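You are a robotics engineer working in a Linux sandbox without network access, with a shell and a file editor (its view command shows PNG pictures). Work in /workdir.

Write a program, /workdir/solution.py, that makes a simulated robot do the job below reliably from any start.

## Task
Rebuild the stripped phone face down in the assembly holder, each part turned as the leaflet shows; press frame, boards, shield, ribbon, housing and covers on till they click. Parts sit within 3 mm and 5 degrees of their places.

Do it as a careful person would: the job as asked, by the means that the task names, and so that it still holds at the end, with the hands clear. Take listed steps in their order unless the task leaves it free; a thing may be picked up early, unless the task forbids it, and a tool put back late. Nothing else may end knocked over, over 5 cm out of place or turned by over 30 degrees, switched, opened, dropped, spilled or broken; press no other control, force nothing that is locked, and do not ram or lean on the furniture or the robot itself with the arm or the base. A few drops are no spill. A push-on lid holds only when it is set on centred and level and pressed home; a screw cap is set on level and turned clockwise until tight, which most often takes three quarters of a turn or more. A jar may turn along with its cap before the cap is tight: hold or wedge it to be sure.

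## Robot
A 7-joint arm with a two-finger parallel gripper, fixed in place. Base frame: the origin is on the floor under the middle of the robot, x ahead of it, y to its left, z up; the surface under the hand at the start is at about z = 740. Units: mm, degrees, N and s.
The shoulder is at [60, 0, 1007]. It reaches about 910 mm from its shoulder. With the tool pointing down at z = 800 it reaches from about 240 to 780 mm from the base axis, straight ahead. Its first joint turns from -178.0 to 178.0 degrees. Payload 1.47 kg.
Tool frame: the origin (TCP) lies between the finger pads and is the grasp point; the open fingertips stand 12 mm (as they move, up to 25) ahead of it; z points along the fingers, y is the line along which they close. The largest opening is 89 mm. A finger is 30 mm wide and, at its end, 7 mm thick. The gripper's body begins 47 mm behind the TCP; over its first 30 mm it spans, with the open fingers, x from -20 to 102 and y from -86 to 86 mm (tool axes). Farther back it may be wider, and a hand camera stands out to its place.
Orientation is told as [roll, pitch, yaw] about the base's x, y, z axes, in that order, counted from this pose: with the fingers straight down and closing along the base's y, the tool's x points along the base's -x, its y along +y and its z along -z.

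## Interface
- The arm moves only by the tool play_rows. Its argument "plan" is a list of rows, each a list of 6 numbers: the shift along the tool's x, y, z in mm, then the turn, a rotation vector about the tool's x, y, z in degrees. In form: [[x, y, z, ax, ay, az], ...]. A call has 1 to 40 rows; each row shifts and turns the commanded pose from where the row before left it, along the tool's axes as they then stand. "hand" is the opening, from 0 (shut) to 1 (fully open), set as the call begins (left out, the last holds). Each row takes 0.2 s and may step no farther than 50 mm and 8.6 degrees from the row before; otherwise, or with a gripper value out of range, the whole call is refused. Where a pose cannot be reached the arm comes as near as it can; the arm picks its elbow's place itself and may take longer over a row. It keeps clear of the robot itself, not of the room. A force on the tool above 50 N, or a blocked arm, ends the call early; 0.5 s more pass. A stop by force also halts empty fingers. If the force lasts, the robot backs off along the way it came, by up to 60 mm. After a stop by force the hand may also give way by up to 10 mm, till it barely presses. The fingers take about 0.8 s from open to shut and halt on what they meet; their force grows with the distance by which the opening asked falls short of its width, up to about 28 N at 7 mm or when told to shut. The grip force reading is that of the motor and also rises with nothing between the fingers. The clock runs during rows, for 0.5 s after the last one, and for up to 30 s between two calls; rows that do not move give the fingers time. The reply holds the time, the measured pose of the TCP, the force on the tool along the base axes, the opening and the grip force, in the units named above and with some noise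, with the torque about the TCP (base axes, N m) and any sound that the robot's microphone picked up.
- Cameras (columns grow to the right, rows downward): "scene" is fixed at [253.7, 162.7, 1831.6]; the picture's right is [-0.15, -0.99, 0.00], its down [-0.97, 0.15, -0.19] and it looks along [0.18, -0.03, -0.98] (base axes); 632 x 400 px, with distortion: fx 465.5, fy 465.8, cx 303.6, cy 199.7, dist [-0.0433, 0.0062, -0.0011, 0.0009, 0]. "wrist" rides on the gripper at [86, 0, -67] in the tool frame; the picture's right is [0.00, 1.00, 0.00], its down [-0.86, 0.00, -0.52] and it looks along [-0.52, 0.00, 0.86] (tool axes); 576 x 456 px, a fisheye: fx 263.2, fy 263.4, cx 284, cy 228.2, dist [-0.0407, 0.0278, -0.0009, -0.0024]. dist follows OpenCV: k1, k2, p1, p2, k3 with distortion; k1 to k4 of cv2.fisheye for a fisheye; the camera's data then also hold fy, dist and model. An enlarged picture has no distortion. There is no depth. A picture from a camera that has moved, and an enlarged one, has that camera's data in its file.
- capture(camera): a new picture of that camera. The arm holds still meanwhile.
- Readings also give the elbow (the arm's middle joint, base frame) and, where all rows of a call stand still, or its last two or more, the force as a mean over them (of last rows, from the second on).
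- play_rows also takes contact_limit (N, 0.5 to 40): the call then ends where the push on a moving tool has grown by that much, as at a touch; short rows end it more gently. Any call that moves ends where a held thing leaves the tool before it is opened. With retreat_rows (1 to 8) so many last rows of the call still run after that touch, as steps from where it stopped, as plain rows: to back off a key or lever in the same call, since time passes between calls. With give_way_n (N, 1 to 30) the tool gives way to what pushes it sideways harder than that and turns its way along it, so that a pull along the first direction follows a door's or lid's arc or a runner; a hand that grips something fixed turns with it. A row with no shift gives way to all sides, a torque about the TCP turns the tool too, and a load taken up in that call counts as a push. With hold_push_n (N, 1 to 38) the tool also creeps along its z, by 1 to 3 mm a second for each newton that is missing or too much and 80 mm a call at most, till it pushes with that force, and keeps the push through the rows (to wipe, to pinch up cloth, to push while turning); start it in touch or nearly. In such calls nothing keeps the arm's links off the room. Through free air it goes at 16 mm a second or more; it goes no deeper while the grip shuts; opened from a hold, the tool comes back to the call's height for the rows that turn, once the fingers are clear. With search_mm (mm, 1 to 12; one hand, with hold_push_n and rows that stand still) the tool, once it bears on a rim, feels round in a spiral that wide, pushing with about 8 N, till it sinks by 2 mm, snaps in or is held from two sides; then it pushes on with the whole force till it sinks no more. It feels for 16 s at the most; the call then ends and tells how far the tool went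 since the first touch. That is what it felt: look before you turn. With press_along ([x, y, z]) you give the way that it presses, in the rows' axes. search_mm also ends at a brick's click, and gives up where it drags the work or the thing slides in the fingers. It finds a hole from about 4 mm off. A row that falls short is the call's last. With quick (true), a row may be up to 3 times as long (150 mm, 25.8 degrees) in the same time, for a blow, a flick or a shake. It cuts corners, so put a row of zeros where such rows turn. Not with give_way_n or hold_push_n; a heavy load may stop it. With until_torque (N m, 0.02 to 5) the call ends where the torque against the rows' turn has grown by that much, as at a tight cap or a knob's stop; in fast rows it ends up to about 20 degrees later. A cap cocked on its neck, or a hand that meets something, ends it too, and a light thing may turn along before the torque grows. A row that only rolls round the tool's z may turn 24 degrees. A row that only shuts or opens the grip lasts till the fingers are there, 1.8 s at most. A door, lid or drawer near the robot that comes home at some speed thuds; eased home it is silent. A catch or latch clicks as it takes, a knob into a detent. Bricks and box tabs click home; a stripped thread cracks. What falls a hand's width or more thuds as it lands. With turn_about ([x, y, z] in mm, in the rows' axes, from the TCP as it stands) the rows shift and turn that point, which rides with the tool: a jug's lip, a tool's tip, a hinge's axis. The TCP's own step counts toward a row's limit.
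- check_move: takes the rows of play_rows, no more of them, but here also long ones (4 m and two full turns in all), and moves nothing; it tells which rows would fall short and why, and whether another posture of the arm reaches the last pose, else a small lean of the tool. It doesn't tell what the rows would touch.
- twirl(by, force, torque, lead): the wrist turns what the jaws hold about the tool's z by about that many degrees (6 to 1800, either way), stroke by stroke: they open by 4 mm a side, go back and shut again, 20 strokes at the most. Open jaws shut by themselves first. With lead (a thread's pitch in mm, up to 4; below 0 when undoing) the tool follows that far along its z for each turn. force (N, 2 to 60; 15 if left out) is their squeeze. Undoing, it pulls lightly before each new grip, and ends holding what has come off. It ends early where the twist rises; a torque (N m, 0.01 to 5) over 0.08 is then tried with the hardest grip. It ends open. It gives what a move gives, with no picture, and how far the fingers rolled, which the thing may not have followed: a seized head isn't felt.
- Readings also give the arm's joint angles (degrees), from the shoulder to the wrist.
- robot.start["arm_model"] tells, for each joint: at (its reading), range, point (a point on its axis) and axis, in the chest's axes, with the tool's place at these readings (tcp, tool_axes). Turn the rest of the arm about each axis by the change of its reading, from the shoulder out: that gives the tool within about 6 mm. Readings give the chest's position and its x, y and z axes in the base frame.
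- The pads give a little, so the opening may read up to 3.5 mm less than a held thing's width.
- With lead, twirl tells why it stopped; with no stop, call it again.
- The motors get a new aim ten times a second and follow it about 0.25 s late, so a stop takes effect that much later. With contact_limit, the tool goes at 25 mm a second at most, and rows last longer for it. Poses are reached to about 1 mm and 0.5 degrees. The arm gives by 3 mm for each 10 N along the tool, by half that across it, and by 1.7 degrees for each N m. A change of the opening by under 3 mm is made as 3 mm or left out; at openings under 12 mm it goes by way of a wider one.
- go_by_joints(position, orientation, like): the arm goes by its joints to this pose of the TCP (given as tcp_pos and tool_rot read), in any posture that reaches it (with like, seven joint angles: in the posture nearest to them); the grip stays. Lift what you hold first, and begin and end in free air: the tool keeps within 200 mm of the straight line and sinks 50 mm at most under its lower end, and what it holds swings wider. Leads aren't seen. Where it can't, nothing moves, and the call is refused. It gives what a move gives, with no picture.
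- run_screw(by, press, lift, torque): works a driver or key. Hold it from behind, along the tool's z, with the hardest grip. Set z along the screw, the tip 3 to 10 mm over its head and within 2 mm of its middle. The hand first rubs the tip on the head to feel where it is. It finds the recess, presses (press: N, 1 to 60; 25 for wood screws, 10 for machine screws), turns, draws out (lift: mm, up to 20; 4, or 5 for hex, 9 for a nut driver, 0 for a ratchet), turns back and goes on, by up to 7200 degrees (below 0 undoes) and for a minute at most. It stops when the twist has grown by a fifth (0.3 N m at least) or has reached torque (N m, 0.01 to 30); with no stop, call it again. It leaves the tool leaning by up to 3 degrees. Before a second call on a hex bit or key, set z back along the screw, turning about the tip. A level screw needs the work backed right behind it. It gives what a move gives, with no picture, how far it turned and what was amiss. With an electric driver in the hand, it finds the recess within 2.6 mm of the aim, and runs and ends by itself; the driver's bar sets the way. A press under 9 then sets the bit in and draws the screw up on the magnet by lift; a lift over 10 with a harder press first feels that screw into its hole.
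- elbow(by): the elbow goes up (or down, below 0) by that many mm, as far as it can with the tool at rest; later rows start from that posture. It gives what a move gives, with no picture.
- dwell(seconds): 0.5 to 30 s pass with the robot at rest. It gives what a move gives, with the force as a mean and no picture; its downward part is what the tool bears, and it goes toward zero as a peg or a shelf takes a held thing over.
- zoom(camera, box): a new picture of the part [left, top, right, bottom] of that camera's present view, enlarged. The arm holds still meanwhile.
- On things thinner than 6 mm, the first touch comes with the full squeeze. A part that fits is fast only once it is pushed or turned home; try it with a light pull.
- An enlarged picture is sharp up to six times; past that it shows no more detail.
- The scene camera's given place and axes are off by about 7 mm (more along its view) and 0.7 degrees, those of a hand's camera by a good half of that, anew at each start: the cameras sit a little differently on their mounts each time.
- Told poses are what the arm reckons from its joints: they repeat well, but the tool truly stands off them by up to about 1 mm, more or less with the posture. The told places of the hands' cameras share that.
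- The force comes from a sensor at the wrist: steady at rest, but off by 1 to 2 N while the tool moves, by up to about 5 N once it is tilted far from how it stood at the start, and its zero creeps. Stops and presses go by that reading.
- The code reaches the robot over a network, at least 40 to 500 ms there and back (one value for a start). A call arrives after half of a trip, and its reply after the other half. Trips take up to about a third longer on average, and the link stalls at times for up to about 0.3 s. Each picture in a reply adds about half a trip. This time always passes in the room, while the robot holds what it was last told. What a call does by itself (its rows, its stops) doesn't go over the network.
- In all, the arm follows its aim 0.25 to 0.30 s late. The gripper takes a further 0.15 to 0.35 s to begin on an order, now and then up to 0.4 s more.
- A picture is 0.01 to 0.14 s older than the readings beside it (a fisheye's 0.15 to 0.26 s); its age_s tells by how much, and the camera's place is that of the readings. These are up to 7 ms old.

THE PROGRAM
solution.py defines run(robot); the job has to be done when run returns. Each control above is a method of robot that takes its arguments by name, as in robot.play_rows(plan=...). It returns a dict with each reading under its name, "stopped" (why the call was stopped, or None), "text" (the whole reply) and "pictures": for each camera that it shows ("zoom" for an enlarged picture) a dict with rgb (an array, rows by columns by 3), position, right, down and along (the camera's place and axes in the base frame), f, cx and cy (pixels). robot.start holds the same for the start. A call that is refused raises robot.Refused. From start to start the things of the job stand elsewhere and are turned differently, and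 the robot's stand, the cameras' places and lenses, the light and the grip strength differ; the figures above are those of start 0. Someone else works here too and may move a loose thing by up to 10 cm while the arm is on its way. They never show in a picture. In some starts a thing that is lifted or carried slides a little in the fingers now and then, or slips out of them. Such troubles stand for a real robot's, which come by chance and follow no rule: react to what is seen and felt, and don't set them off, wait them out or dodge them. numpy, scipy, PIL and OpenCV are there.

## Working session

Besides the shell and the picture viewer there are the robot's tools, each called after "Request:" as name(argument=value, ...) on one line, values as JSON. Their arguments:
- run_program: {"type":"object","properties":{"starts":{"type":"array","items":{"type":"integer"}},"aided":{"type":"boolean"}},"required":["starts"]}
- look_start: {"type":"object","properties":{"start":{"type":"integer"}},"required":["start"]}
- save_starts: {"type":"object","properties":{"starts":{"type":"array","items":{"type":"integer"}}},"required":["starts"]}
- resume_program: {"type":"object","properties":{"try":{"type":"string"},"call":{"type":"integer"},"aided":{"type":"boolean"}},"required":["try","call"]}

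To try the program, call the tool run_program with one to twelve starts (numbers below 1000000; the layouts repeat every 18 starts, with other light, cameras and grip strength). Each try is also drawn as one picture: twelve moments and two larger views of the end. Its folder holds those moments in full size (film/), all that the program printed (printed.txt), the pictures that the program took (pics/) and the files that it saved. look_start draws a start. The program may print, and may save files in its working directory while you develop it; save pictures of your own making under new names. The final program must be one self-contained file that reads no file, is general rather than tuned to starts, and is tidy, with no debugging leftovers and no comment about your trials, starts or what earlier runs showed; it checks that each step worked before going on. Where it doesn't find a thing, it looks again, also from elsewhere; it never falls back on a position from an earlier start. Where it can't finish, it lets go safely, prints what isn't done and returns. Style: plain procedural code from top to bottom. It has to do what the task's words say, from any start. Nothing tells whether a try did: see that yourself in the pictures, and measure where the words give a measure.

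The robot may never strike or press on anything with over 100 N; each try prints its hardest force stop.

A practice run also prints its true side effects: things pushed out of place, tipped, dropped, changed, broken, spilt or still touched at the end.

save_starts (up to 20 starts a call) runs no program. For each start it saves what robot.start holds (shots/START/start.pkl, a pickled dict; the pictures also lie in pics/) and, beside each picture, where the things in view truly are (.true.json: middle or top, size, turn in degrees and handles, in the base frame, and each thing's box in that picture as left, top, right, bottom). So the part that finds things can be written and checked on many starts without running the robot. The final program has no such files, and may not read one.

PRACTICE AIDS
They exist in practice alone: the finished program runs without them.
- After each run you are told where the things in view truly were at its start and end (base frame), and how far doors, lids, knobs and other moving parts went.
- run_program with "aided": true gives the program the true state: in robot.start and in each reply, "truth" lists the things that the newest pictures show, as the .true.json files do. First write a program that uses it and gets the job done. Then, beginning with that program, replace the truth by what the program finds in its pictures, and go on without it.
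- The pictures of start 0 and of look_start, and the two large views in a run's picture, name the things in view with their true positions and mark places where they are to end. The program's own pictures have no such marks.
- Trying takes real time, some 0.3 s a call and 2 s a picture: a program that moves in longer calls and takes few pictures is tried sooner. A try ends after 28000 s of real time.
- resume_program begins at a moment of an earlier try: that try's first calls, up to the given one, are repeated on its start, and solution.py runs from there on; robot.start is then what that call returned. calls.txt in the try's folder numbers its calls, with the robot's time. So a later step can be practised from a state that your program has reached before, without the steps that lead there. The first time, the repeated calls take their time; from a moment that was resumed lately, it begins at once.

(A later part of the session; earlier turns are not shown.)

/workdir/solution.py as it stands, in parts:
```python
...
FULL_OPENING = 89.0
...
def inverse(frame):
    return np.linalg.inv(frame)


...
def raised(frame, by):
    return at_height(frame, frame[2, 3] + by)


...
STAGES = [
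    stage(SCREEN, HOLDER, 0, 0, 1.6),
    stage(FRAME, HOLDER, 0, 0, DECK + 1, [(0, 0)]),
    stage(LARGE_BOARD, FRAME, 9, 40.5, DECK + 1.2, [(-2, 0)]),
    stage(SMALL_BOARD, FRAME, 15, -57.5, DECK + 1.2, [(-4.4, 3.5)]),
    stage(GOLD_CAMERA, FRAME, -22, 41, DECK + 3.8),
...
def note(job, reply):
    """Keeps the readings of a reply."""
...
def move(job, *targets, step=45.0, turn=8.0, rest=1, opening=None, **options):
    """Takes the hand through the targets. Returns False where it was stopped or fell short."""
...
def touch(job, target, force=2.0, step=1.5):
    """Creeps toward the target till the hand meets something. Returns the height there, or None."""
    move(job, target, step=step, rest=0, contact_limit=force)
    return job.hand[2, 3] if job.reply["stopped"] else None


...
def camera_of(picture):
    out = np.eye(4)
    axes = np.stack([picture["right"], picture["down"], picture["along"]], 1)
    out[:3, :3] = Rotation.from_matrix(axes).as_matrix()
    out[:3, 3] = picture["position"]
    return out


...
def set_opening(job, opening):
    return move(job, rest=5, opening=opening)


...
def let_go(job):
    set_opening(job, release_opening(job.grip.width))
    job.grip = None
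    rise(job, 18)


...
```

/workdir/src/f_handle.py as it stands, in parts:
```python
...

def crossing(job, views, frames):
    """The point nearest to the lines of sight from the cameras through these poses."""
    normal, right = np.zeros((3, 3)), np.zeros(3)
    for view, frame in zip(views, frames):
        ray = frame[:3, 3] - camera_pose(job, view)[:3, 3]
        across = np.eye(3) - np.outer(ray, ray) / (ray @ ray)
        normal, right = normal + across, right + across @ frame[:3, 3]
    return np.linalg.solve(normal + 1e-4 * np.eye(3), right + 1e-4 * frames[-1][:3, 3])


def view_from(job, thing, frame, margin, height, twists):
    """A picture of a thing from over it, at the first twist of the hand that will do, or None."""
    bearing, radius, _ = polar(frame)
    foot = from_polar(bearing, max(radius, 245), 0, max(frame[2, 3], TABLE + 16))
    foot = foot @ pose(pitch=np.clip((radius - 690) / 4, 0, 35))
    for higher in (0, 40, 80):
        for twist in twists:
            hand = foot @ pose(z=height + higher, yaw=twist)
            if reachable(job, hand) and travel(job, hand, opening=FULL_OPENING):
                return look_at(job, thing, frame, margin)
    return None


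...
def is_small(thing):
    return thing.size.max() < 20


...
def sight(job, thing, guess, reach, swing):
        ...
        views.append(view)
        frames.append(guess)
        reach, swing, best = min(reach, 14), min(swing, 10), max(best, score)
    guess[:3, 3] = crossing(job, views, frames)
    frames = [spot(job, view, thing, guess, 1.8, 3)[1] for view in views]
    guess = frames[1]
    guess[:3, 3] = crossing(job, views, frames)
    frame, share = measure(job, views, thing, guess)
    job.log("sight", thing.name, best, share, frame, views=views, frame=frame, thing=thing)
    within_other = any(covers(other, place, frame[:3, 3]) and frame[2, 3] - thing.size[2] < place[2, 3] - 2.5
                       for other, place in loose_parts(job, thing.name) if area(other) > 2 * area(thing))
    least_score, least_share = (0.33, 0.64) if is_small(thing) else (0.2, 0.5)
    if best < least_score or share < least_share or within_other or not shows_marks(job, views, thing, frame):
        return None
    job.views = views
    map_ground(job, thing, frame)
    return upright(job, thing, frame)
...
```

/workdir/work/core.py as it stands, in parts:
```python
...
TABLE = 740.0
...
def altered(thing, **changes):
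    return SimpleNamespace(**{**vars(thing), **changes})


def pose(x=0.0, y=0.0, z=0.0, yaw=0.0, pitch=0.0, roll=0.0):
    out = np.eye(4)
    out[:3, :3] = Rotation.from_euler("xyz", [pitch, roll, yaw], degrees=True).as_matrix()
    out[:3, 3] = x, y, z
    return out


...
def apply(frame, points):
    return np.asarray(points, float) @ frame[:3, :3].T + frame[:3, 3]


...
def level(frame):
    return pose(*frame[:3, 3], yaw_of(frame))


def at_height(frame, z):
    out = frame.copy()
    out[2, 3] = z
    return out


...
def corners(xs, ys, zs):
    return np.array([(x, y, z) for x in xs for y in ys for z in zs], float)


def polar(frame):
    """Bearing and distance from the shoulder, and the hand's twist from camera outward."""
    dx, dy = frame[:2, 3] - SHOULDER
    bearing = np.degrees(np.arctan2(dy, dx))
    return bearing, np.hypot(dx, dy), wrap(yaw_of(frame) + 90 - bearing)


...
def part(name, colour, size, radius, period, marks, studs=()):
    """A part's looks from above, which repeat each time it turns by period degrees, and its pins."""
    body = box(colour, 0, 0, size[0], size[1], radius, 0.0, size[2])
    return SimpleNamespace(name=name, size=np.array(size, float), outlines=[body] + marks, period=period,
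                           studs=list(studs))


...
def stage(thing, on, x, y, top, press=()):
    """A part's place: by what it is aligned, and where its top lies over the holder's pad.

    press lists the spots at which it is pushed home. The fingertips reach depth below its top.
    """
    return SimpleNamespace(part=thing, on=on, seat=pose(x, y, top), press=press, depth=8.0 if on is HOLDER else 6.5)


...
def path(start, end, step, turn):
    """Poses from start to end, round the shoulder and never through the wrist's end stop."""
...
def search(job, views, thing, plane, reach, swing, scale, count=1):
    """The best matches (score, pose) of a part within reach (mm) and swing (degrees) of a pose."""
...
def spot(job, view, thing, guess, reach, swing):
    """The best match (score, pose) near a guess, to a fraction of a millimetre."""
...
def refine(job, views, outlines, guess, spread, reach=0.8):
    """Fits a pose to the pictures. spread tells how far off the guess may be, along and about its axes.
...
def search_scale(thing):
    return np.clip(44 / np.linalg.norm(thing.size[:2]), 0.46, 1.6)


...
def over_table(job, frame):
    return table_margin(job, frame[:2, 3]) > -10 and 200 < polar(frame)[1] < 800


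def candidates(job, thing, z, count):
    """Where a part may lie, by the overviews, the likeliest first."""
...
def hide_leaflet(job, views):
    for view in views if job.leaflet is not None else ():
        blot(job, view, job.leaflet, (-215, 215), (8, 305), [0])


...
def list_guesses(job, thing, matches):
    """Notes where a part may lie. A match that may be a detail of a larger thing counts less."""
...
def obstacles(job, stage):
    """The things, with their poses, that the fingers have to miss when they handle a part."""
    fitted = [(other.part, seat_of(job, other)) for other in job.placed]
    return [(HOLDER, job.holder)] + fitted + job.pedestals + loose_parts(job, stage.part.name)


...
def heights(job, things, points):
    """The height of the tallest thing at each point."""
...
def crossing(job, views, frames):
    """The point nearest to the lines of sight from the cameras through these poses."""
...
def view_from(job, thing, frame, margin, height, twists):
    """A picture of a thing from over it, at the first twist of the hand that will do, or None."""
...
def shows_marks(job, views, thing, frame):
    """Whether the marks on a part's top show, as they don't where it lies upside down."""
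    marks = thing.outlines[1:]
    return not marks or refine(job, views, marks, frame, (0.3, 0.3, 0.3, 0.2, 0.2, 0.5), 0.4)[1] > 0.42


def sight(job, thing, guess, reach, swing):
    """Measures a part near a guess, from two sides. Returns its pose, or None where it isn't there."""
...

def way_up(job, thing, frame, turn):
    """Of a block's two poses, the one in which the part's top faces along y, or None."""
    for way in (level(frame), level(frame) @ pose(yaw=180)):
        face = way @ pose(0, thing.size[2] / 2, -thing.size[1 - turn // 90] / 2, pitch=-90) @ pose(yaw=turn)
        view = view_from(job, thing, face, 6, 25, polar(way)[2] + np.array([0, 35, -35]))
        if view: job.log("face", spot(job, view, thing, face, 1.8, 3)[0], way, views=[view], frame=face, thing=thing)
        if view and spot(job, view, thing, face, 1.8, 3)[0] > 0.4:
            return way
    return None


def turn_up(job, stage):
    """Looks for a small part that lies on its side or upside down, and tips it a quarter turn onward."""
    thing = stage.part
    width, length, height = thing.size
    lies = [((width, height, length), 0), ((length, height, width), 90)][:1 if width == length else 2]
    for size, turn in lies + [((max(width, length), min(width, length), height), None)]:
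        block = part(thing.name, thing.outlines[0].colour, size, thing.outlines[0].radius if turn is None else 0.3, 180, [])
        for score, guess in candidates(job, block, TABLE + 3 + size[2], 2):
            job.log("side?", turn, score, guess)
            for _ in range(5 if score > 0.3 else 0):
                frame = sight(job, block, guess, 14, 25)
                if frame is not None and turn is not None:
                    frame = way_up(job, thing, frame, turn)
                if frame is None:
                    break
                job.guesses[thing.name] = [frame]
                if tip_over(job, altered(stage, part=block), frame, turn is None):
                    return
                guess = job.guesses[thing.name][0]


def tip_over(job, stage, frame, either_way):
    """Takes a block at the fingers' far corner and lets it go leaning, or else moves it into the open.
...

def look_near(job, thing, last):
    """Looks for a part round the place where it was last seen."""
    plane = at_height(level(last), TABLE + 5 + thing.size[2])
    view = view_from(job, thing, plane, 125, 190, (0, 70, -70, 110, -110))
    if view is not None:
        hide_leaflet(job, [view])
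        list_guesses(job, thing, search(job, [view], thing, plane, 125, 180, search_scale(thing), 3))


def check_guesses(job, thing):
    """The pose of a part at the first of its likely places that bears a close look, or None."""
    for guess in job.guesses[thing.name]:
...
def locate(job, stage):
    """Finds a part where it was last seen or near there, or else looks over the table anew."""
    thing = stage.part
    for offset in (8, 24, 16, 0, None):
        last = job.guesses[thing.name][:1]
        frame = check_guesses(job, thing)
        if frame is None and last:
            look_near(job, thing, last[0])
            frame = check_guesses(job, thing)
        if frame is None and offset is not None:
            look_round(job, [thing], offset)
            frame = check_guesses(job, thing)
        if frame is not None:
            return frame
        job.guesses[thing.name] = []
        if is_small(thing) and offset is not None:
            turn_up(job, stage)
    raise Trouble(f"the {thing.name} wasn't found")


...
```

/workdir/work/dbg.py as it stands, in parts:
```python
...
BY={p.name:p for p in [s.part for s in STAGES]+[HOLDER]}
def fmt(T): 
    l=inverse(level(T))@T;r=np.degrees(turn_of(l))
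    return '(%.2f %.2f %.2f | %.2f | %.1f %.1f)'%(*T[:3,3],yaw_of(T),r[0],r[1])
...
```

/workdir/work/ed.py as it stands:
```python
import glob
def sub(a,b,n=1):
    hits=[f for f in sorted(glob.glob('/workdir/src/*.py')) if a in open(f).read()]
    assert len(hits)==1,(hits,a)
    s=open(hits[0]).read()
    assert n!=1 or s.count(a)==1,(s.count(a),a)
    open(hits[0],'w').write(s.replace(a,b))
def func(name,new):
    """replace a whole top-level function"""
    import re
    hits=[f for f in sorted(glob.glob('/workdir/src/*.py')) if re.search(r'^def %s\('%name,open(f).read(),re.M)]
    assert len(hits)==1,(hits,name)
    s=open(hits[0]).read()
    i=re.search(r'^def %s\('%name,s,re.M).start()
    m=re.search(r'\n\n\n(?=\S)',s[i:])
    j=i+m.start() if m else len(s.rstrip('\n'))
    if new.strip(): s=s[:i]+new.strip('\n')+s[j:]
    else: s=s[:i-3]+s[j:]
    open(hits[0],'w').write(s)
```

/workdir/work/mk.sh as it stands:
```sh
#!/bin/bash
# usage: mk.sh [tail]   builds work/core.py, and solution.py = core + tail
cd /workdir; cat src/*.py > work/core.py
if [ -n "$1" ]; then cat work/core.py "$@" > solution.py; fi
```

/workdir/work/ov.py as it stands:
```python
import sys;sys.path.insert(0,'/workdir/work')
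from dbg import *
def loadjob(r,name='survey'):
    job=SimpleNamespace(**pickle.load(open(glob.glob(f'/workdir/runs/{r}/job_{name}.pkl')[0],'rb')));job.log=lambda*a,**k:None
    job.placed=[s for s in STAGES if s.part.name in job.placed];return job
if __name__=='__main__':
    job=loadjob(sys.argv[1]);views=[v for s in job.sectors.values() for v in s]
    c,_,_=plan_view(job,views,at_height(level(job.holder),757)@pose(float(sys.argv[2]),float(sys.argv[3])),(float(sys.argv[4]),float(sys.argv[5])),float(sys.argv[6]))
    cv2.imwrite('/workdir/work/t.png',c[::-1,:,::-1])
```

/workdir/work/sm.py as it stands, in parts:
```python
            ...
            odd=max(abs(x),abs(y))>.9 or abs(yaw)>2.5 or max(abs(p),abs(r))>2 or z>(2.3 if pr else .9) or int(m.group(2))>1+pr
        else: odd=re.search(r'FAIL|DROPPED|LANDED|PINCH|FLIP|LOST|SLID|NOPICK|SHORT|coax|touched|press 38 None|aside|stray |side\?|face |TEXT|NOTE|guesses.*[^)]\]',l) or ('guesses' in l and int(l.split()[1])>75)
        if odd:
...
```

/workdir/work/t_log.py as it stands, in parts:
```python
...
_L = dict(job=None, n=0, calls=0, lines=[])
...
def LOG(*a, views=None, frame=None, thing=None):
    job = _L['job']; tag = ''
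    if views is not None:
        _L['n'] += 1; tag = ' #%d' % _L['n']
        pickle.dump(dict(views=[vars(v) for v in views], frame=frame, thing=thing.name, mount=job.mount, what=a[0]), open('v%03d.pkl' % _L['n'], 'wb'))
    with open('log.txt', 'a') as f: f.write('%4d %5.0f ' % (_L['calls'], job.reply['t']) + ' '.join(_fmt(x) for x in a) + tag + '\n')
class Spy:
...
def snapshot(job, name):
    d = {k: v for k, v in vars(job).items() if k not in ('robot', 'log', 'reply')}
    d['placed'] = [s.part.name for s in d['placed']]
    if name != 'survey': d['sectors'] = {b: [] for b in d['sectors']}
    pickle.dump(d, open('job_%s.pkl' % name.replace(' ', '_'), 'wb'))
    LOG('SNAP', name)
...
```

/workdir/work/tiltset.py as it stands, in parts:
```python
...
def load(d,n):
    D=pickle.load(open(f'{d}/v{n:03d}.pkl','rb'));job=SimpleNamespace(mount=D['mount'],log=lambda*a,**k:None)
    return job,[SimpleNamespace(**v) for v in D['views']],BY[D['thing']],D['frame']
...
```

```bash
cd /workdir/work; cp -r ../src src_v6; cat > e1.py <<'EOF'
from ed import *
func('way_up', '''
def way_up(job, thing, frame, turn):
    """Of a block's two poses, the one in which the part's top faces along y, or None."""
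    ways, scores = (level(frame), level(frame) @ pose(yaw=180)), []
    for way in ways:
        face = way @ pose(0, thing.size[2] / 2, -thing.size[1 - turn // 90] / 2, pitch=-90) @ pose(yaw=turn)
        view = view_from(job, thing, face, 6, 25, polar(way)[2] + np.array([0, 35, -35]))
        scores.append(spot(job, view, thing, face, 1.8, 3)[0] if view else 0.0)
        if view: job.log("face", scores[-1], way, views=[view], frame=face, thing=thing)
        if scores[-1] > 0.4:
            return way
    return ways[np.argmax(scores)] if max(scores) > max(0.25, 2 * min(scores)) else None


def blocks_of(thing):
    """The plain blocks as which a part shows on its sides (with the turn of its top) and upside down."""
    (width, length, height), body = thing.size, thing.outlines[0]
    sides = [((width, height, length), 0), ((length, height, width), 90)][:1 if width == length else 2]
    back = part(thing.name, body.colour, (max(width, length), min(width, length), height), body.radius, 180, [])
    return [(part(thing.name, body.colour, size, 0.3, 180, []), turn) for size, turn in sides] + [(back, None)]


def is_loose(job, stage, block, frame):
    """Whether a block stands on what is known to be there, rather than being a piece of it."""
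    ground = heights(job, obstacles(job, stage), apply(frame, corners((-1, 1), (-1, 1), [0]))).min()
    return frame[2, 3] - block.size[2] > ground - 2.6
''')
func('turn_up', '''
def turn_up(job, stage, near):
    """Looks for a small part that lies on its side or upside down, and tips it a quarter turn onward.

    near is a picture of the place where it was last seen, or None.
    """
    thing, found = stage.part, []
    for block, turn in blocks_of(thing):
        z = TABLE + 4 + block.size[2]
        matches = candidates(job, block, z, 2)
        if near is not None:
            close = search(job, [near], block, at_height(near.plane, z), 125, 180, search_scale(block), 3)
            matches += [(1.5 * score, guess) for score, guess in close if over_table(job, guess)]
        found += [(score, guess, block, turn) for score, guess in matches if score > 0.3]
    for score, guess, block, turn in sorted(found, key=lambda match: -match[0])[:8]:
        job.log("side?", turn, score, guess)
        for _ in range(5):
            frame = sight(job, block, guess, 22, 25)
            if frame is None or not is_loose(job, stage, block, frame):
                break
            frame = frame if turn is None else way_up(job, thing, frame, turn)
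            if frame is None:
                break
            job.guesses[thing.name] = [frame]
            if tip_over(job, altered(stage, part=block), frame, turn is None):
                return
            guess = job.guesses[thing.name][0]
''')
func('look_near', '''
def look_near(job, thing, last):
    """Looks for a part round the place where it was last seen. Returns the picture, or None."""
    plane = at_height(level(last), TABLE + 5 + thing.size[2])
    view = view_from(job, thing, plane, 125, 190, (0, 70, -70, 110, -110))
    if view is not None:
        view.plane = plane
        hide_leaflet(job, [view])
        list_guesses(job, thing, search(job, [view], thing, plane, 125, 180, search_scale(thing), 3))
    return view
''')
sub('''        last = job.guesses[thing.name][:1]
''','''        last, near = job.guesses[thing.name][:1], None
''')
sub('''            look_near(job, thing, last[0])
''','''            near = look_near(job, thing, last[0])
''')
sub('''            turn_up(job, stage)
''','''            turn_up(job, stage, near)
''')
func('tilt_of','')
EOF
python3 e1.py; cd ..; grep -n "LANDED" runs/038_*/log.txt | grep -E "tilt (1[6-9]|[2-7][0-9]) " | cut -c1-170; cat work/dbg.py
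```

```text
runs/038_start1/log.txt:724: 794  1814 LANDED ribbon TRUE tilt 20 z [742.0, 749.0] yaw 11.9 at [75. -0.] #109
runs/038_start10/log.txt:647: 831  1892 LANDED headphone jack TRUE tilt 41 z [740.0, 748.0] yaw -72.6 at [ -74. -148.] #103
runs/038_start16/log.txt:108: 227   539 LANDED screen TRUE tilt 21 z [739.0, 770.0] yaw -15.2 at [-170.   -1.] #19
runs/038_start16/log.txt:921: 721  2036 LANDED ear speaker TRUE tilt 36 z [761.0, 772.0] yaw -37.3 at [-22.  44.] #91
runs/038_start16/log.txt:1126:1077  2959 LANDED headphone jack TRUE tilt 37 z [761.0, 774.0] yaw -11.4 at [-25. -54.] #133
runs/038_start17/log.txt:124: 145   376 LANDED small board TRUE tilt 22 z [740.0, 756.0] yaw -7.0 at [ 67. -48.] #22
runs/038_start17/log.txt:448: 628  1474 LANDED ribbon TRUE tilt 24 z [740.0, 746.0] yaw -7.0 at [ 81. -10.] #91
runs/038_start9/log.txt:130: 227   472 LANDED small board TRUE tilt 26 z [740.0, 758.0] yaw -2.9 at [ 63. -46.] #22
runs/038_start9/log.txt:685:1105  2150 LANDED battery TRUE tilt 16 z [740.0, 760.0] yaw -4.0 at [ 79. -41.] #106
import sys;sys.path.insert(0,'/workdir/work')
from core import *
import pickle,time,glob,json
np.set_printoptions(precision=2,suppress=True,linewidth=200)
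BY={p.name:p for p in [s.part for s in STAGES]+[HOLDER]}
def fmt(T): 
    l=inverse(level(T))@T;r=np.degrees(turn_of(l))
    return '(%.2f %.2f %.2f | %.2f | %.1f %.1f)'%(*T[:3,3],yaw_of(T),r[0],r[1])
def overlay(job,view,outlines,T,size=576,gam=1.0,crop=True):
    k=2
    im=((view.rgb/255.)**gam*255).astype(np.uint8)
    im=cv2.resize(im,None,fx=k,fy=k,interpolation=cv2.INTER_CUBIC)
    fr=cv2.resize(view.free,None,fx=k,fy=k,interpolation=cv2.INTER_NEAREST)
    cs,_=cv2.findContours(1-fr,cv2.RETR_LIST,cv2.CHAIN_APPROX_SIMPLE);cv2.drawContours(im,cs,-1,(0,0,255),1)
    if T is not None:
        m=edge_model(outlines,np.clip(sum(o.half.sum() for o in outlines) / 80, 0.4, 2))
        m2,ok,px,_,_=find_edges(job,view,m,T,.3)
        uv=(project(job,view,apply(T,m2[:,:3]))+.5)*k-.5
        for p,o in zip(uv,ok): cv2.circle(im,(int(round(p[0])),int(round(p[1]))),2,(0,255,0) if o else (255,0,0),-1)
        if crop and len(uv):
            c=(uv.min(0)+uv.max(0))/2;h=(uv.max(0)-uv.min(0)).max()*.7
            a=np.maximum(c-h,0).astype(int);b=(c+h).astype(int);im=im[a[1]:b[1],a[0]:b[0]]
    s=size/max(im.shape[:2]);im=cv2.resize(im,None,fx=s,fy=s,interpolation=cv2.INTER_AREA)
    o=np.zeros((size,size,3),np.uint8);o[:min(size,im.shape[0]),:min(size,im.shape[1])]=im[:size,:size];return o
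def sheet(ims,cols,name='/workdir/work/t.png'):
    ims=list(ims)
    while len(ims)%cols: ims.append(np.zeros_like(ims[0]))
    cv2.imwrite(name,np.vstack([np.hstack(ims[i:i+cols]) for i in range(0,len(ims),cols)])[...,::-1])
def label(im,t):
    cv2.putText(im,t,(4,14),0,.45,(0,0,0),3);cv2.putText(im,t,(4,14),0,.45,(255,255,0),1);return im
import copy
def fit_outline(job,pairs,o,reaches=(1,.7,.5,.35,.3),side=0,fixz=False):
    """pairs: (view, frame). Fits middle, half, z of one outline."""
    o=copy.deepcopy(o)
    if side==0: o.wall=0
    for w in reaches:
        m=edge_model([o],.4);A=[];b=[]
        if side: m=m[m[:,6]!=0]
        for v,T in pairs:
            e=find_edges(job,v,m,T,w)
            if not e[1].any(): continue
            er,J,_=misfit(job,v,T,e);n=e[0][e[1]][:,3:5];g=(J[:,:2]*n).sum(1)
            rnd=abs(o.half-o.radius).max()<1e-6
            A.append(np.c_[J[:,0],J[:,1],g*(1 if rnd else abs(n[:,0])),g*(0 if rnd else abs(n[:,1])),J[:,2]]);b.append(er)
        A=np.vstack(A);b=np.concatenate(b);x=np.zeros(5)
        pr=np.diag([1e4]*4+[.01]) if side else np.diag([.01]*4+[1e4 if fixz else .01])
        for _ in range(6):
            W=1/(1+((b-A@x)/(.3*w))**2);x=np.linalg.solve(A.T*W@A+pr,A.T@(W*b))
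        o.middle+=x[:2]
        if rnd: o.half+=x[2];o.radius+=x[2]
        else: o.half+=x[2:4];o.radius=min(o.radius,o.half.min())
        if side: o.wall-=x[4]*np.sign(o.wall)
        else: o.z+=x[4]
    return o,'mid %s size %s z %.2f wall %.2f n %d mad %.3f'%(o.middle,2*o.half,o.z,o.wall,len(b),np.median(abs(b-A@x)))
ORDER=[s.part for s in STAGES]
```

```bash
cd /workdir; sed -n 130,150p runs/038_start9/log.txt | cut -c1-140; echo; sed -n 124,135p runs/038_start17/log.txt | cut -c1-140; echo; sed -n 1126,1135p runs/038_start16/log.txt | cut -c1-140; echo;  sed -n 647,655p runs/038_start10/log.txt | cut -c1-140; echo; sed -n 921,930p runs/038_start16/log.txt | cut -c1-140
```

```text
 227   472 LANDED small board TRUE tilt 26 z [740.0, 758.0] yaw -2.9 at [ 63. -46.] #22
 229   476 spot small board 0.24 (346.02 363.10 752.00 | -46.19 | 0.0 0.0)
 231   481 spot small board 0.25 (346.72 364.93 752.00 | -34.71 | 0.0 0.0)
 231   481 sight small board 0.25 0.35 (347.51 362.93 750.56 | -32.00 | 0.0 0.1) #23
 233   485 guesses small board [(0.4, 344.0, 362.0, -41), (0.18, 375.0, 454.0, -130), (0.17, 297.0, 385.0, 137)]
 235   490 spot small board 0.25 (347.57 360.57 746.20 | -45.81 | 0.0 0.0)
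 237   495 spot small board 0.24 (342.48 360.55 746.20 | -47.00 | 0.0 0.0)
 237   495 sight small board 0.25 0.36 (345.92 362.89 752.15 | -46.41 | 0.0 0.1) #24
 239   499 spot small board 0.25 (368.82 444.83 746.20 | -135.30 | 0.0 0.0)
 241   504 spot small board 0.29 (364.01 460.01 746.20 | -134.65 | 0.0 0.0)
 241   504 sight small board 0.29 0.46 (375.54 452.48 764.31 | -134.90 | 0.6 -0.0) #25
 243   510 spot small board 0.17 (298.95 380.72 746.20 | 134.89 | 0.0 0.0)
 245   515 spot small board 0.13 (307.48 382.60 746.20 | 134.24 | 0.0 0.0)
 245   515 sight small board 0.17 0.45 (302.19 387.68 760.67 | 135.00 | 11.2 9.4) #26
 270   539 guesses small board [(0.73, 345.0, 364.0, -45), (0.22, 391.0, 33.0, 134), (0.21, 444.0, -20.0, 134), (0.2, 306.0, 385.0, -46)]
 272   558 spot small board 0.24 (346.58 362.64 750.20 | -42.75 | 0.0 0.0)
 274   562 spot small board 0.27 (347.44 362.87 750.20 | -31.27 | 0.0 0.0)
 274   562 sight small board 0.27 0.36 (348.01 363.51 751.73 | -31.52 | -0.0 -0.1) #27
 299   586 guesses small board [(0.47, 346.0, 362.0, -47), (0.24, 611.0, 42.0, 136), (0.19, 301.0, 387.0, 134), (0.19, 366.0, 470.0, -43)]
 301   604 spot small board 0.24 (346.53 362.31 750.20 | -42.34 | 0.0 0.0)
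 303   609 spot small board 0.28 (346.18 363.78 750.20 | -32.09 | 0.0 0.0)

 145   376 LANDED small board TRUE tilt 22 z [740.0, 756.0] yaw -7.0 at [ 67. -48.] #22
 147   380 spot small board 0.14 (398.49 -78.21 752.00 | -94.42 | 0.0 0.0)
 149   385 spot small board 0.30 (399.94 -92.21 752.00 | -83.54 | 0.0 0.0)
 149   385 sight small board 0.30 0.26 (401.46 -89.72 761.78 | -79.73 | 0.0 0.1) #23
 151   390 guesses small board [(0.65, 396.0, -90.0, -91), (0.21, 382.0, -36.0, 91), (0.18, 487.0, -42.0, 180)]
 153   395 spot small board 0.48 (396.84 -90.27 746.20 | -94.42 | 0.0 0.0)
 155   400 spot small board 0.36 (396.29 -90.47 746.20 | -84.14 | 0.0 0.0)
 155   400 sight small board 0.48 0.92 (396.75 -89.95 747.12 | -96.91 | -2.9 21.0) #24
 155   400 grip (0.17 -0.00 2.39 | -90.00 | 12.0 0.0) True 33.31
 158   414 PINCH -0.75 0.73
 159   417 gripped 20.70 27.40 [-0.4, 0.0, -0.2]
 160   417 held small board 0.97 0.97 (-0.32 -0.08 -26.14 | 90.22 | -0.0 10.8) #25

1077  2959 LANDED headphone jack TRUE tilt 37 z [761.0, 774.0] yaw -11.4 at [-25. -54.] #133
1079  2964 spot headphone jack 0.25 (445.30 42.85 752.00 | -83.47 | 0.0 0.0)
1081  2969 spot headphone jack 0.19 (437.35 51.42 752.00 | -87.29 | 0.0 0.0)
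1081  2969 sight headphone jack 0.25 0.74 (446.89 50.98 767.61 | -100.87 | -35.6 -7.2) #134
1083  2974 guesses headphone jack [(0.64, 361.0, 69.0, -4), (0.37, 442.0, 53.0, -110), (0.23, 368.0, 67.0, -4)]
1085  2978 spot headphone jack 0.12 (362.25 68.70 750.30 | -0.32 | 0.0 0.0)
1087  2984 spot headphone jack 0.19 (363.00 70.90 750.30 | -0.32 | 0.0 0.0)
1087  2984 sight headphone jack 0.19 0.42 (362.39 68.31 749.49 | 0.59 | 0.9 34.5) #135
1089  2989 spot headphone jack 0.25 (437.93 44.59 750.30 | -88.65 | 0.0 0.0)
1091  2994 spot headphone jack 0.20 (438.33 58.29 750.30 | -92.65 | 0.0 0.0)

 831  1892 LANDED headphone jack TRUE tilt 41 z [740.0, 748.0] yaw -72.6 at [ -74. -148.] #103
 833  1896 spot headphone jack 0.00 (305.06 340.69 752.00 | -47.55 | 0.0 0.0)
 835  1900 guesses headphone jack [(0.71, 215.0, 357.0, -115), (0.11, 400.0, 426.0, -131), (0.1, 403.0, 423.0, -131)]
 837  1903 spot headphone jack 0.29 (213.27 357.93 750.30 | -118.51 | 0.0 0.0)
 839  1907 spot headphone jack 0.25 (213.56 354.97 750.30 | -118.51 | 0.0 0.0)
 839  1907 sight headphone jack 0.29 0.65 (211.87 355.55 746.95 | -117.83 | 0.4 -38.3) #104
 864  1929 guesses headphone jack [(0.76, 211.0, 358.0, 60), (0.45, 453.0, 440.0, 43), (0.44, 400.0, 493.0, 43), (0.42, 375.0, 237.0, 20)]
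 866  1942 spot headphone jack 0.32 (214.13 359.94 754.30 | -118.19 | 0.0 0.0)
 868  1946 spot headphone jack 0.27 (215.76 353.45 754.30 | -118.37 | 0.0 0.0)

 721  2036 LANDED ear speaker TRUE tilt 36 z [761.0, 772.0] yaw -37.3 at [-22.  44.] #91
 723  2040 spot ear speaker 0.28 (537.40 41.58 752.00 | -119.70 | 0.0 0.0)
 725  2046 spot ear speaker 0.36 (532.95 48.16 752.00 | -120.15 | 0.0 0.0)
 725  2046 sight ear speaker 0.36 0.58 (540.58 47.23 763.84 | -127.72 | -11.8 6.5) #92
 727  2051 guesses ear speaker [(0.29, 537.0, 49.0, -126), (0.09, 531.0, 49.0, -90), (0.07, 583.0, -11.0, -90)]
 729  2055 spot ear speaker 0.39 (531.34 42.35 749.60 | -116.15 | 0.0 0.0)
 731  2061 spot ear speaker 0.36 (534.07 55.78 749.60 | -120.26 | 0.0 0.0)
 731  2061 sight ear speaker 0.39 0.48 (543.22 47.82 767.52 | -120.28 | -0.4 0.1) #93
 751  2085 guesses ear speaker [(0.46, 540.0, 48.0, -125), (0.36, 551.0, -432.0, -92), (0.35, 263.0, -390.0, 178), (0.33, 269.0, -240.0, -17
 753  2099 spot ear speaker 0.35 (534.22 43.42 753.60 | -124.46 | 0.0 0.0)
```

```bash
cd /workdir/work; ./mk.sh; cat > tl.py <<'EOF'
import sys;sys.path.insert(0,'/workdir/work')
from ov import *
cases=[('038_start9',23),('038_start9',24),('038_start9',27),('038_start17',23),('038_start16',134),('038_start16',92),('038_start16',93),('038_start10',104),('038_start9',25),('038_start9',26),('038_start16',135)]
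def measure2(job, views, thing, guess):
    radius = np.linalg.norm(thing.size[:2]) / 2
    frame, share = refine(job, views, thing.outlines, level(guess), (3, 3, 3, 0.2, 0.2, 5))
    while share < 0.93:
        angles = np.array([1, 2][:1 + (share < 0.7)]) * min(16, 400 / radius)
        tilts = [pose(yaw=way) @ pose(pitch=angle) @ pose(yaw=-way) for angle in angles for way in range(0, 360, 45)]
        fits = [refine(job, views, thing.outlines, frame @ tilt, (5, 5, 8, 8, 8, 8), max(1.2, radius / 10))
                for tilt in [np.eye(4)] + tilts]
        tilted = refine(job, views, thing.outlines, max(fits, key=lambda fit: fit[1])[0], (3, 3, 3, 8, 8, 5))
        if tilted[1] < share + 0.05:
            break
        frame, share = tilted
    return frame, share
for run,n in cases:
    job=loadjob(run,'strays');d=pickle.load(open(f'/workdir/runs/{run}/v{n:03d}.pkl','rb'));views=[SimpleNamespace(**v) for v in d['views']]
    th=BY[d['thing']];t=time.time()
    f,s=measure2(job,views,th,d['frame'])
    print(run,n,th.name,fmt(d['frame']),'->',fmt(f),'%.2f'%s,shows_marks(job,views,th,f),'%.1fs'%(time.time()-t), ['%.2f'%spot(job,v,th,f,1.8,3)[0] for v in views])
EOF
python3 tl.py
```

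```text
038_start9 23 small board (347.51 362.93 750.56 | -32.00 | 0.0 0.1) -> (347.53 362.86 750.47 | -32.00 | 0.0 0.1) 0.35 False 1.5s ['0.09', '0.21']
038_start9 24 small board (345.92 362.89 752.15 | -46.41 | 0.0 0.1) -> (344.76 363.80 748.83 | -49.00 | -1.7 28.6) 0.75 True 5.0s ['0.43', '0.46']
038_start9 27 small board (348.01 363.51 751.73 | -31.52 | -0.0 -0.1) -> (347.99 363.52 751.75 | -31.51 | -0.1 -0.1) 0.36 False 1.3s ['0.09', '0.20']
038_start17 23 small board (401.46 -89.72 761.78 | -79.73 | 0.0 0.1) -> (401.33 -89.81 761.35 | -79.29 | 0.2 -0.1) 0.28 False 1.5s ['0.04', '0.06']
038_start16 134 headphone jack (446.89 50.98 767.61 | -100.87 | -35.6 -7.2) -> (446.89 50.98 767.62 | -100.88 | -35.6 -7.2) 0.75 True 1.2s ['0.73', '0.76']
038_start16 92 ear speaker (540.58 47.23 763.84 | -127.72 | -11.8 6.5) -> (540.78 47.46 764.58 | -127.01 | -17.2 9.9) 0.57 True 1.5s ['0.36', '0.27']
038_start16 93 ear speaker (543.22 47.82 767.52 | -120.28 | -0.4 0.1) -> (543.48 47.45 768.70 | -127.29 | -12.1 10.5) 0.53 False 1.5s ['0.22', '0.35']
038_start10 104 headphone jack (211.87 355.55 746.95 | -117.83 | 0.4 -38.3) -> (211.78 355.38 746.64 | -117.03 | -2.3 -36.3) 0.65 True 1.4s ['0.38', '0.24']
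038_start9 25 small board (375.54 452.48 764.31 | -134.90 | 0.6 -0.0) -> (375.37 452.37 764.64 | -134.76 | 2.9 2.8) 0.54 True 2.9s ['0.13', '0.15']
038_start9 26 small board (302.19 387.68 760.67 | 135.00 | 11.2 9.4) -> (302.72 388.85 762.92 | 135.14 | -2.9 0.0) 0.61 False 2.7s ['0.25', '0.12']
038_start16 135 headphone jack (362.39 68.31 749.49 | 0.59 | 0.9 34.5) -> (362.40 67.41 749.49 | 0.19 | -0.5 34.6) 0.42 False 1.4s ['0.16', '0.15']
```

```bash
cd /workdir/work; cat > tl.py <<'EOF'
import sys;sys.path.insert(0,'/workdir/work')
from ov import *
cases=[('038_start9',23),('038_start9',24),('038_start9',27),('038_start17',23),('038_start16',134),('038_start16',92),('038_start16',93),('038_start10',104),('038_start9',25),('038_start9',26),('038_start16',135)]
def steep(job, views, thing, frame):
    tries = []
    for way in range(0, 360, 45):
        matches = [spot(job, view, thing, level(frame) @ pose(yaw=way) @ pose(pitch=28) @ pose(yaw=-way), 6, 20) for view in views]
        guess = max(matches, key=lambda match: match[0])[1].copy()
        guess[:3, 3] = crossing(job, views, [match[1] for match in matches])
        tries.append((min(match[0] for match in matches), guess))
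    score, guess = max(tries, key=lambda t: t[0])
    return score, *refine(job, views, thing.outlines, refine(job, views, thing.outlines, guess, (3, 3, 3, 10, 10, 5), 1.2)[0], (3, 3, 3, 10, 10, 5))
for run,n in cases:
    job=loadjob(run,'strays');d=pickle.load(open(f'/workdir/runs/{run}/v{n:03d}.pkl','rb'));views=[SimpleNamespace(**v) for v in d['views']]
    th=BY[d['thing']];t=time.time()
    sc,f,s=steep(job,views,th,d['frame'])
    print(run[4:],n,th.name,'->',fmt(f),'%.2f %.2f'%(sc,s),shows_marks(job,views,th,f),'%.1fs'%(time.time()-t), ['%.2f'%spot(job,v,th,f,1.8,3)[0] for v in views])
EOF
python3 tl.py
```

```text
start9 23 small board -> (344.62 363.43 748.21 | -49.76 | -2.5 28.4) 0.33 0.63 True 2.2s ['0.38', '0.45']
start9 24 small board -> (344.76 363.81 748.83 | -49.01 | -1.7 28.6) 0.54 0.75 True 2.1s ['0.43', '0.46']
start9 27 small board -> (344.61 363.30 747.93 | -49.61 | -2.6 28.4) 0.32 0.60 True 2.2s ['0.41', '0.45']
start17 23 small board -> (397.03 -90.04 747.55 | -96.99 | -2.8 21.2) 0.28 0.91 True 2.2s ['0.69', '0.52']
start16 134 headphone jack -> (446.64 51.43 769.35 | -102.96 | -32.5 -4.3) 0.58 0.82 True 1.0s ['0.52', '0.77']
start16 92 ear speaker -> (542.09 49.93 768.73 | -127.24 | 34.1 10.0) 0.42 0.66 True 1.0s ['0.83', '0.50']
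start16 93 ear speaker -> (541.71 48.98 768.99 | -126.07 | 34.6 3.6) 0.53 0.49 True 1.0s ['0.53', '0.35']
start10 104 headphone jack -> (210.19 352.33 746.20 | -117.61 | -0.0 40.4) 0.35 0.87 True 1.0s ['0.53', '0.66']
start9 25 small board -> (377.47 453.65 762.85 | -125.08 | 21.6 17.7) 0.20 0.35 False 2.1s ['0.12', '0.08']
start9 26 small board -> (299.76 391.21 762.67 | 121.41 | 3.7 -25.8) 0.17 0.31 False 2.2s ['0.15', '0.04']
start16 135 headphone jack -> (362.01 68.97 750.78 | -14.66 | 19.0 -10.2) 0.26 0.37 False 1.0s ['0.24', '0.12']
```

```bash
cd /workdir/work; cat > e2.py <<'EOF'
from ed import *
func('measure', '''
def tilted_round(frame, angle):
    return [frame @ pose(yaw=way) @ pose(pitch=angle) @ pose(yaw=-way) for way in range(0, 360, 45)]


def spot_steep(job, views, thing, planes):
    """The pose, at the tilt of one of the planes, that suits all the pictures best."""
    tries = [[spot(job, view, thing, plane, 6, 20) for view in views] for plane in planes]
    matches = max(tries, key=lambda matches: min(score for score, _ in matches))
    frame = max(matches, key=lambda match: match[0])[1].copy()
    frame[:3, 3] = crossing(job, views, [place for _, place in matches])
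    return frame


def measure(job, views, thing, guess):
    """Fits a part's pose, level unless a tilt suits the pictures clearly better. Returns it and its share."""
    radius = np.linalg.norm(thing.size[:2]) / 2
    angle = min(16, 400 / radius)

    def fit_tilted(starts):
        fits = [refine(job, views, thing.outlines, start, (5, 5, 8, 8, 8, 5), max(1.2, radius / 15)) for start in starts]
        return refine(job, views, thing.outlines, max(fits, key=lambda fit: fit[1])[0], (3, 3, 3, 8, 8, 5))

    frame, share = refine(job, views, thing.outlines, level(guess), (3, 3, 3, 0.2, 0.2, 5))
    while share < 0.93:
        tilted = fit_tilted([frame] + tilted_round(frame, angle))
        if tilted[1] < share + 0.05 and share < 0.8:
            tilted = fit_tilted([spot_steep(job, views, thing, tilted_round(level(frame), 1.75 * angle))])
        if tilted[1] < share + 0.05:
            break
        frame, share = tilted
    return frame, share
''')
src=open('/workdir/src/f_handle.py').read()
i=src.index('def crossing(');j=src.index('def view_from(')
c=src[i:j]
open('/workdir/src/f_handle.py','w').write(src.replace(c,''))
sub('def tilted_round(', c+'def tilted_round(')
sub('''    job.log("sight", thing.name, best''','''    best = max(best, spot(job, views[1], thing, frame, 1.8, 3)[0])
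    job.log("sight", thing.name, best''')
EOF
python3 e2.py; ./mk.sh; cat > tl2.py <<'EOF'
import sys;sys.path.insert(0,'/workdir/work')
from ov import *
import re
from multiprocessing import Pool
def one(a):
    d,n,name,best,share=a
    run=d.split('/')[-1]
    D=pickle.load(open(f'{d}/v{n:03d}.pkl','rb'));views=[SimpleNamespace(**v) for v in D['views']]
    job=SimpleNamespace(mount=D['mount']);th=BY[name];t=time.time()
    f,s=measure(job,views,th,D['frame'])
    b=max(best,spot(job,views[1],th,f,1.8,3)[0]);ls,lh=(0.33,0.64) if is_small(th) else (.2,.5)
    old=best>=ls and share>=lh and shows_marks(job,views,th,D['frame']);new=b>=ls and s>=lh and shows_marks(job,views,th,f)
    ch=np.abs(f[2,:2]-D['frame'][2,:2]).max()>.08
    return (old!=new or (ch and new)),'%s %d %s %s %.2f %.2f %s -> %s %.2f %.2f %s'%(run,n,name,fmt(D['frame']),best,share,old,fmt(f),b,s,new),time.time()-t
C=[]
for d in sorted(glob.glob('/workdir/runs/035_*')):
    for l in open(d+'/log.txt'):
        m=re.search(r' sight ([a-z ]+) (\S+) (\S+) \(.* #(\d+)',l)
        if m and float(m.group(3))<.8: C.append((d,int(m.group(4)),m.group(1),float(m.group(2)),float(m.group(3))))
print(len(C))
cv2.setNumThreads(1)
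with Pool(2) as p:
    R=p.map(one,C)
for ch,l,t in R:
    if ch: print(l)
print(np.percentile([r[2] for r in R],[50,90,100]))
EOF
timeout 560 python3 tl2.py
```

```text
Traceback (most recent call last):
  File "/workdir/work/tl2.py", line 19, in <module>
    if m and float(m.group(3))<.8: C.append((d,int(m.group(4)),m.group(1),float(m.group(2)),float(m.group(3))))
                                                                          ~~~~~^^^^^^^^^^^^
ValueError: could not convert string to float: 'motor'
```

```bash
cd /workdir/work; sed -i 's/sight (\[a-z \]+) (\\S+) (\\S+) /sight ([a-z ]+) (-?[0-9.]+) ([0-9.]+) /' tl2.py; timeout 560 python3 tl2.py
```

```text
0Traceback (most recent call last):
  File "/workdir/work/tl2.py", line 26, in <module>
    print(np.percentile([r[2] for r in R],[50,90,100]))
          ~~~~~~~~~~~~~^^^^^^^^^^^^^^^^^^^^^^^^^^^^^^^
    return _quantile_unchecked(
        a, q, axis, out, overwrite_input, method, keepdims, weights)
    return _ureduce(a,
                    func=_quantile_ureduce_func,
    ...<5 lines>...
                    overwrite_input=overwrite_input,
                    method=method)
    r = func(a, **kwargs)
    result = _quantile(arr,
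                       quantiles=q,
    ...<2 lines>...
                       out=out,
                       weights=wgt)
    slices_having_nans = np.isnan(arr[-1, ...])
                                  ~~~^^^^^^^^^
IndexError: index -1 is out of bounds for axis 0 with size 0
```

```bash
cd /workdir/work; grep -h " sight " ../runs/035_*/log.txt | head -3;  grep -h " sight " ../runs/035_*/log.txt | awk '{for(i=4;i<=NF;i++) if ($i ~ /^\(/) {print $(i-1); break}}' | sort -n | awk '{a[NR]=$1} END{print NR,a[1],a[5],a[10],a[20],a[50]}'; grep -n "re.search" tl2.py
```

```text
  39    91 sight screen 0.83 (428.25 359.34 755.07 | -91.73 | 0.1 0.1) 0.83 (428.24 359.34 755.08 | -91.73 | 0.1 0.2) #2
  63   138 sight screen 0.76 (496.68 76.56 760.35 | -90.01 | 0.1 -0.1) 0.76 (496.68 76.56 760.35 | -90.01 | 0.1 -0.2) #6
  67   149 sight frame 0.79 (430.94 459.14 757.92 | -91.70 | 0.2 0.1) 0.78 (430.94 459.14 757.92 | -91.70 | 0.2 0.1) #8
504 0.05 0.17 0.29 0.58 0.71
18:        m=re.search(r' sight ([a-z ]+) (-?[0-9.]+) ([0-9.]+) \(.* #(\d+)',l)
```

```bash
cd /workdir/work; sed -i 's#runs/035_\*#runs/038_*#' tl2.py; sed -i 's/^print(len(C))/print(len(C));C=C[::2]/' tl2.py; timeout 570 python3 tl2.py
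```

```text
428
038_start1 28 small board (486.00 -47.30 764.91 | 179.68 | 7.6 2.6) 0.27 0.59 True -> (486.07 -46.99 764.75 | 179.96 | 0.6 -0.0) 0.27 0.50 True
038_start10 64 ear speaker (600.36 -22.14 717.66 | 46.33 | -6.6 6.5) 0.40 0.69 True -> (599.72 -21.61 717.11 | 47.54 | -8.2 4.1) 0.40 0.46 False
038_start10 105 headphone jack (211.55 355.20 746.11 | -115.71 | -5.7 -39.1) 0.32 0.65 False -> (209.67 352.13 745.47 | -116.04 | 1.5 40.8) 0.64 0.72 True
038_start16 92 ear speaker (540.58 47.23 763.84 | -127.72 | -11.8 6.5) 0.36 0.58 False -> (542.09 49.93 768.73 | -127.24 | 34.1 10.1) 0.50 0.66 True
038_start16 134 headphone jack (446.89 50.98 767.61 | -100.87 | -35.6 -7.2) 0.25 0.74 False -> (446.64 51.43 769.35 | -102.96 | -32.5 -4.3) 0.77 0.82 True
038_start16 136 headphone jack (447.33 52.32 766.42 | -91.54 | -5.0 -3.6) 0.25 0.43 False -> (446.70 51.50 769.34 | -101.45 | -35.8 -6.4) 0.71 0.98 True
038_start9 23 small board (347.51 362.93 750.56 | -32.00 | 0.0 0.1) 0.25 0.35 False -> (344.63 363.46 748.25 | -49.72 | -2.5 28.5) 0.45 0.64 True
038_start9 27 small board (348.01 363.51 751.73 | -31.52 | -0.0 -0.1) 0.27 0.36 False -> (344.84 363.85 748.52 | -48.85 | -0.5 28.7) 0.42 0.69 True
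038_start9 31 small board (347.90 363.22 750.97 | -31.44 | 0.1 0.0) 0.24 0.34 False -> (344.74 363.67 748.10 | -48.83 | -0.9 28.6) 0.43 0.67 True
[1.95 5.5  8.38]
```

```bash
cd /workdir/work; python3 - <<'EOF'
import re,glob,collections
import numpy as np
R=collections.defaultdict(list)
for d in sorted(glob.glob('/workdir/runs/038_*')):
    L=open(d+'/log.txt').read().split('\n')
    for i,l in enumerate(L):
        m=re.search(r' sight ([a-z ]+) (-?[0-9.]+) ([0-9.]+) \(.* #(\d+)',l)
        if m and float(m.group(3))>=.5:
            nxt=L[i+1].split()[2] if len(L[i+1].split())>2 else ''
            R[m.group(1)].append((float(m.group(2)),float(m.group(3)),d.split('_start')[1]+'#'+m.group(4)+':'+nxt))
for k,v in R.items():
    if k in('screen','frame','large board','small board','battery','ribbon','housing','back plate','lens cover'):
        v.sort();print(k,len(v),' '.join('%.2f/%.2f %s'%x for x in v if x[0]<.4 and x[0]>=.2)[:600])
EOF
sed -n '/#28$/,+12p' ../runs/038_start1/log.txt | cut -c1-150
```

```text
screen 26 0.37/0.70 16#20:drag? 0.38/0.68 16#22:drag? 0.38/0.91 16#21:drag?
frame 38 0.20/0.70 9#9:guesses 0.25/0.84 17#10:grip 0.27/0.79 9#10:grip 0.27/0.80 1#13:drag? 0.33/0.76 9#13:base 0.33/0.77 13#11:grip 0.34/0.80 5#9:grip 0.35/0.73 13#9:grip 0.37/0.74 13#15:grip 0.37/0.75 13#12:grip 0.37/0.77 13#13:grip 0.38/0.73 13#14:grip 0.38/0.74 13#17:grip 0.39/0.70 13#10:grip 0.39/0.71 13#16:grip
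large board 24 0.34/0.96 12#17:grip
small board 35 0.21/0.52 9#29:spot 0.22/0.56 1#43:grip 0.23/0.55 1#37:grip 0.24/0.54 1#35:guesses 0.24/0.54 1#38:grip 0.24/0.54 1#40:grip 0.24/0.56 1#30:grip 0.24/0.58 1#34:grip 0.25/0.54 1#41:guesses 0.25/0.55 1#39:grip 0.26/0.54 1#32:grip 0.27/0.59 1#28:grip 0.28/0.59 1#33:spot 0.28/0.59 1#36:spot 0.28/0.60 1#42:spot 0.35/0.95 5#22:grip
battery 22 0.38/0.56 9#108:grip 0.39/0.79 9#109:grip
ribbon 27 
housing 47 0.33/0.86 1#111:grip 0.34/0.87 12#102:grip 0.37/0.72 16#237:grip 0.39/0.75 10#165:base 0.39/0.75 10#173:base 0.39/0.76 10#171:base
back plate 7 
lens cover 7 
 217   524 sight small board 0.27 0.59 (486.00 -47.30 764.91 | 179.68 | 7.6 2.6) #28
 217   524 grip (-0.00 -9.17 2.63 | 180.00 | 12.0 -0.0) False 46.48
 220   538 PINCH -3.23 0.49
 221   540 gripped 18.90 1.20 [-1.4, 0.5, 6.5]
 222   543 NOPICK None
 225   550 spot small board 0.19 (486.02 -47.37 764.91 | -179.60 | 0.0 0.0)
 227   554 spot small board 0.17 (488.73 -46.61 764.91 | 179.77 | 0.0 0.0)
 227   554 sight small board 0.19 0.47 (488.95 -47.75 768.17 | 179.67 | -0.1 0.4) #29
 229   559 guesses small board [(0.16, 481.0, -46.0, 180), (0.13, 486.0, -26.0, -87), (0.13, 483.0, -21.0, -3)]
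 231   563 spot small board 0.24 (475.77 -44.32 746.20 | -177.81 | 0.0 0.0)
 233   567 spot small board 0.22 (488.85 -33.94 746.20 | -179.60 | 0.0 0.0)
 233   567 sight small board 0.24 0.56 (485.82 -47.31 764.41 | 179.58 | 2.5 1.4) #30
 233   567 grip (-0.00 -9.17 3.37 | 180.00 | 12.0 -0.0) False 77.94
```

```bash
cd /workdir/work; cat > ../src/g_run.py <<'EOF'


# ---------------------------------------------------------------- the job

def begin(robot):
    """What is known as the job begins."""
    job = SimpleNamespace(robot=robot, fisheye=robot.start["pictures"]["wrist"], mount=np.eye(4), bias=np.zeros(3),
                          midline=0.0, sectors={}, leaflet=None, guesses={}, scores={}, pedestals=[],
                          failed_grips=[], drags=[], grip=None, placed=[], clips=0)
    job.log = LOG
    note(job, robot.start)
    job.aim = job.hand.copy()
    job.nominal = inverse(job.hand) @ camera_of(job.fisheye)
    return job


def withdraw(job):
    """Sets down whatever is still held, and takes the open hand up and clear."""
    if job.grip is not None:
        touch(job, at_height(job.aim, TABLE), 2.0, 4.0)
        let_go(job)
    move(job, raised(job.aim, max(0, TABLE + 220 - job.aim[2, 3])), step=25)
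    set_opening(job, FULL_OPENING)


def run(robot):
    job = begin(robot)
    try:
        survey(job)
        clear_strays(job)
        for stage in STAGES:
            install(job, stage)
    except Exception as trouble:
        missing = ", ".join(stage.part.name for stage in STAGES if stage not in job.placed)
        print(f"Stopped, as {trouble}. Not fitted: {missing}.")
        job.log("FAIL", traceback.format_exc()[-400:].replace("\n", " "))
    else:
        print("The phone is rebuilt.")
    withdraw(job)
EOF
cat > t_first.py <<'EOF'
_begin, _survey, _strays, _install = begin, survey, clear_strays, install
def begin(robot):
    job = _L['job'] = _begin(Spy(robot)); return job
def survey(job): _survey(job); snapshot(job, 'survey')
def clear_strays(job): _strays(job); snapshot(job, 'strays')
def install(job, stage): _install(job, stage); snapshot(job, stage.part.name)
EOF
sed -i 's/|coax|touched|/|coax|prod |UNTANGLE|drag\\?|touched|/' sm.py
./mk.sh work/t_log.py work/t_first.py; cd ..; python3 -c "import ast;ast.parse(open('solution.py').read())"; python3 -m pyflakes solution.py 2>&1 | head
```

```text
python3.13: No module named pyflakes
```

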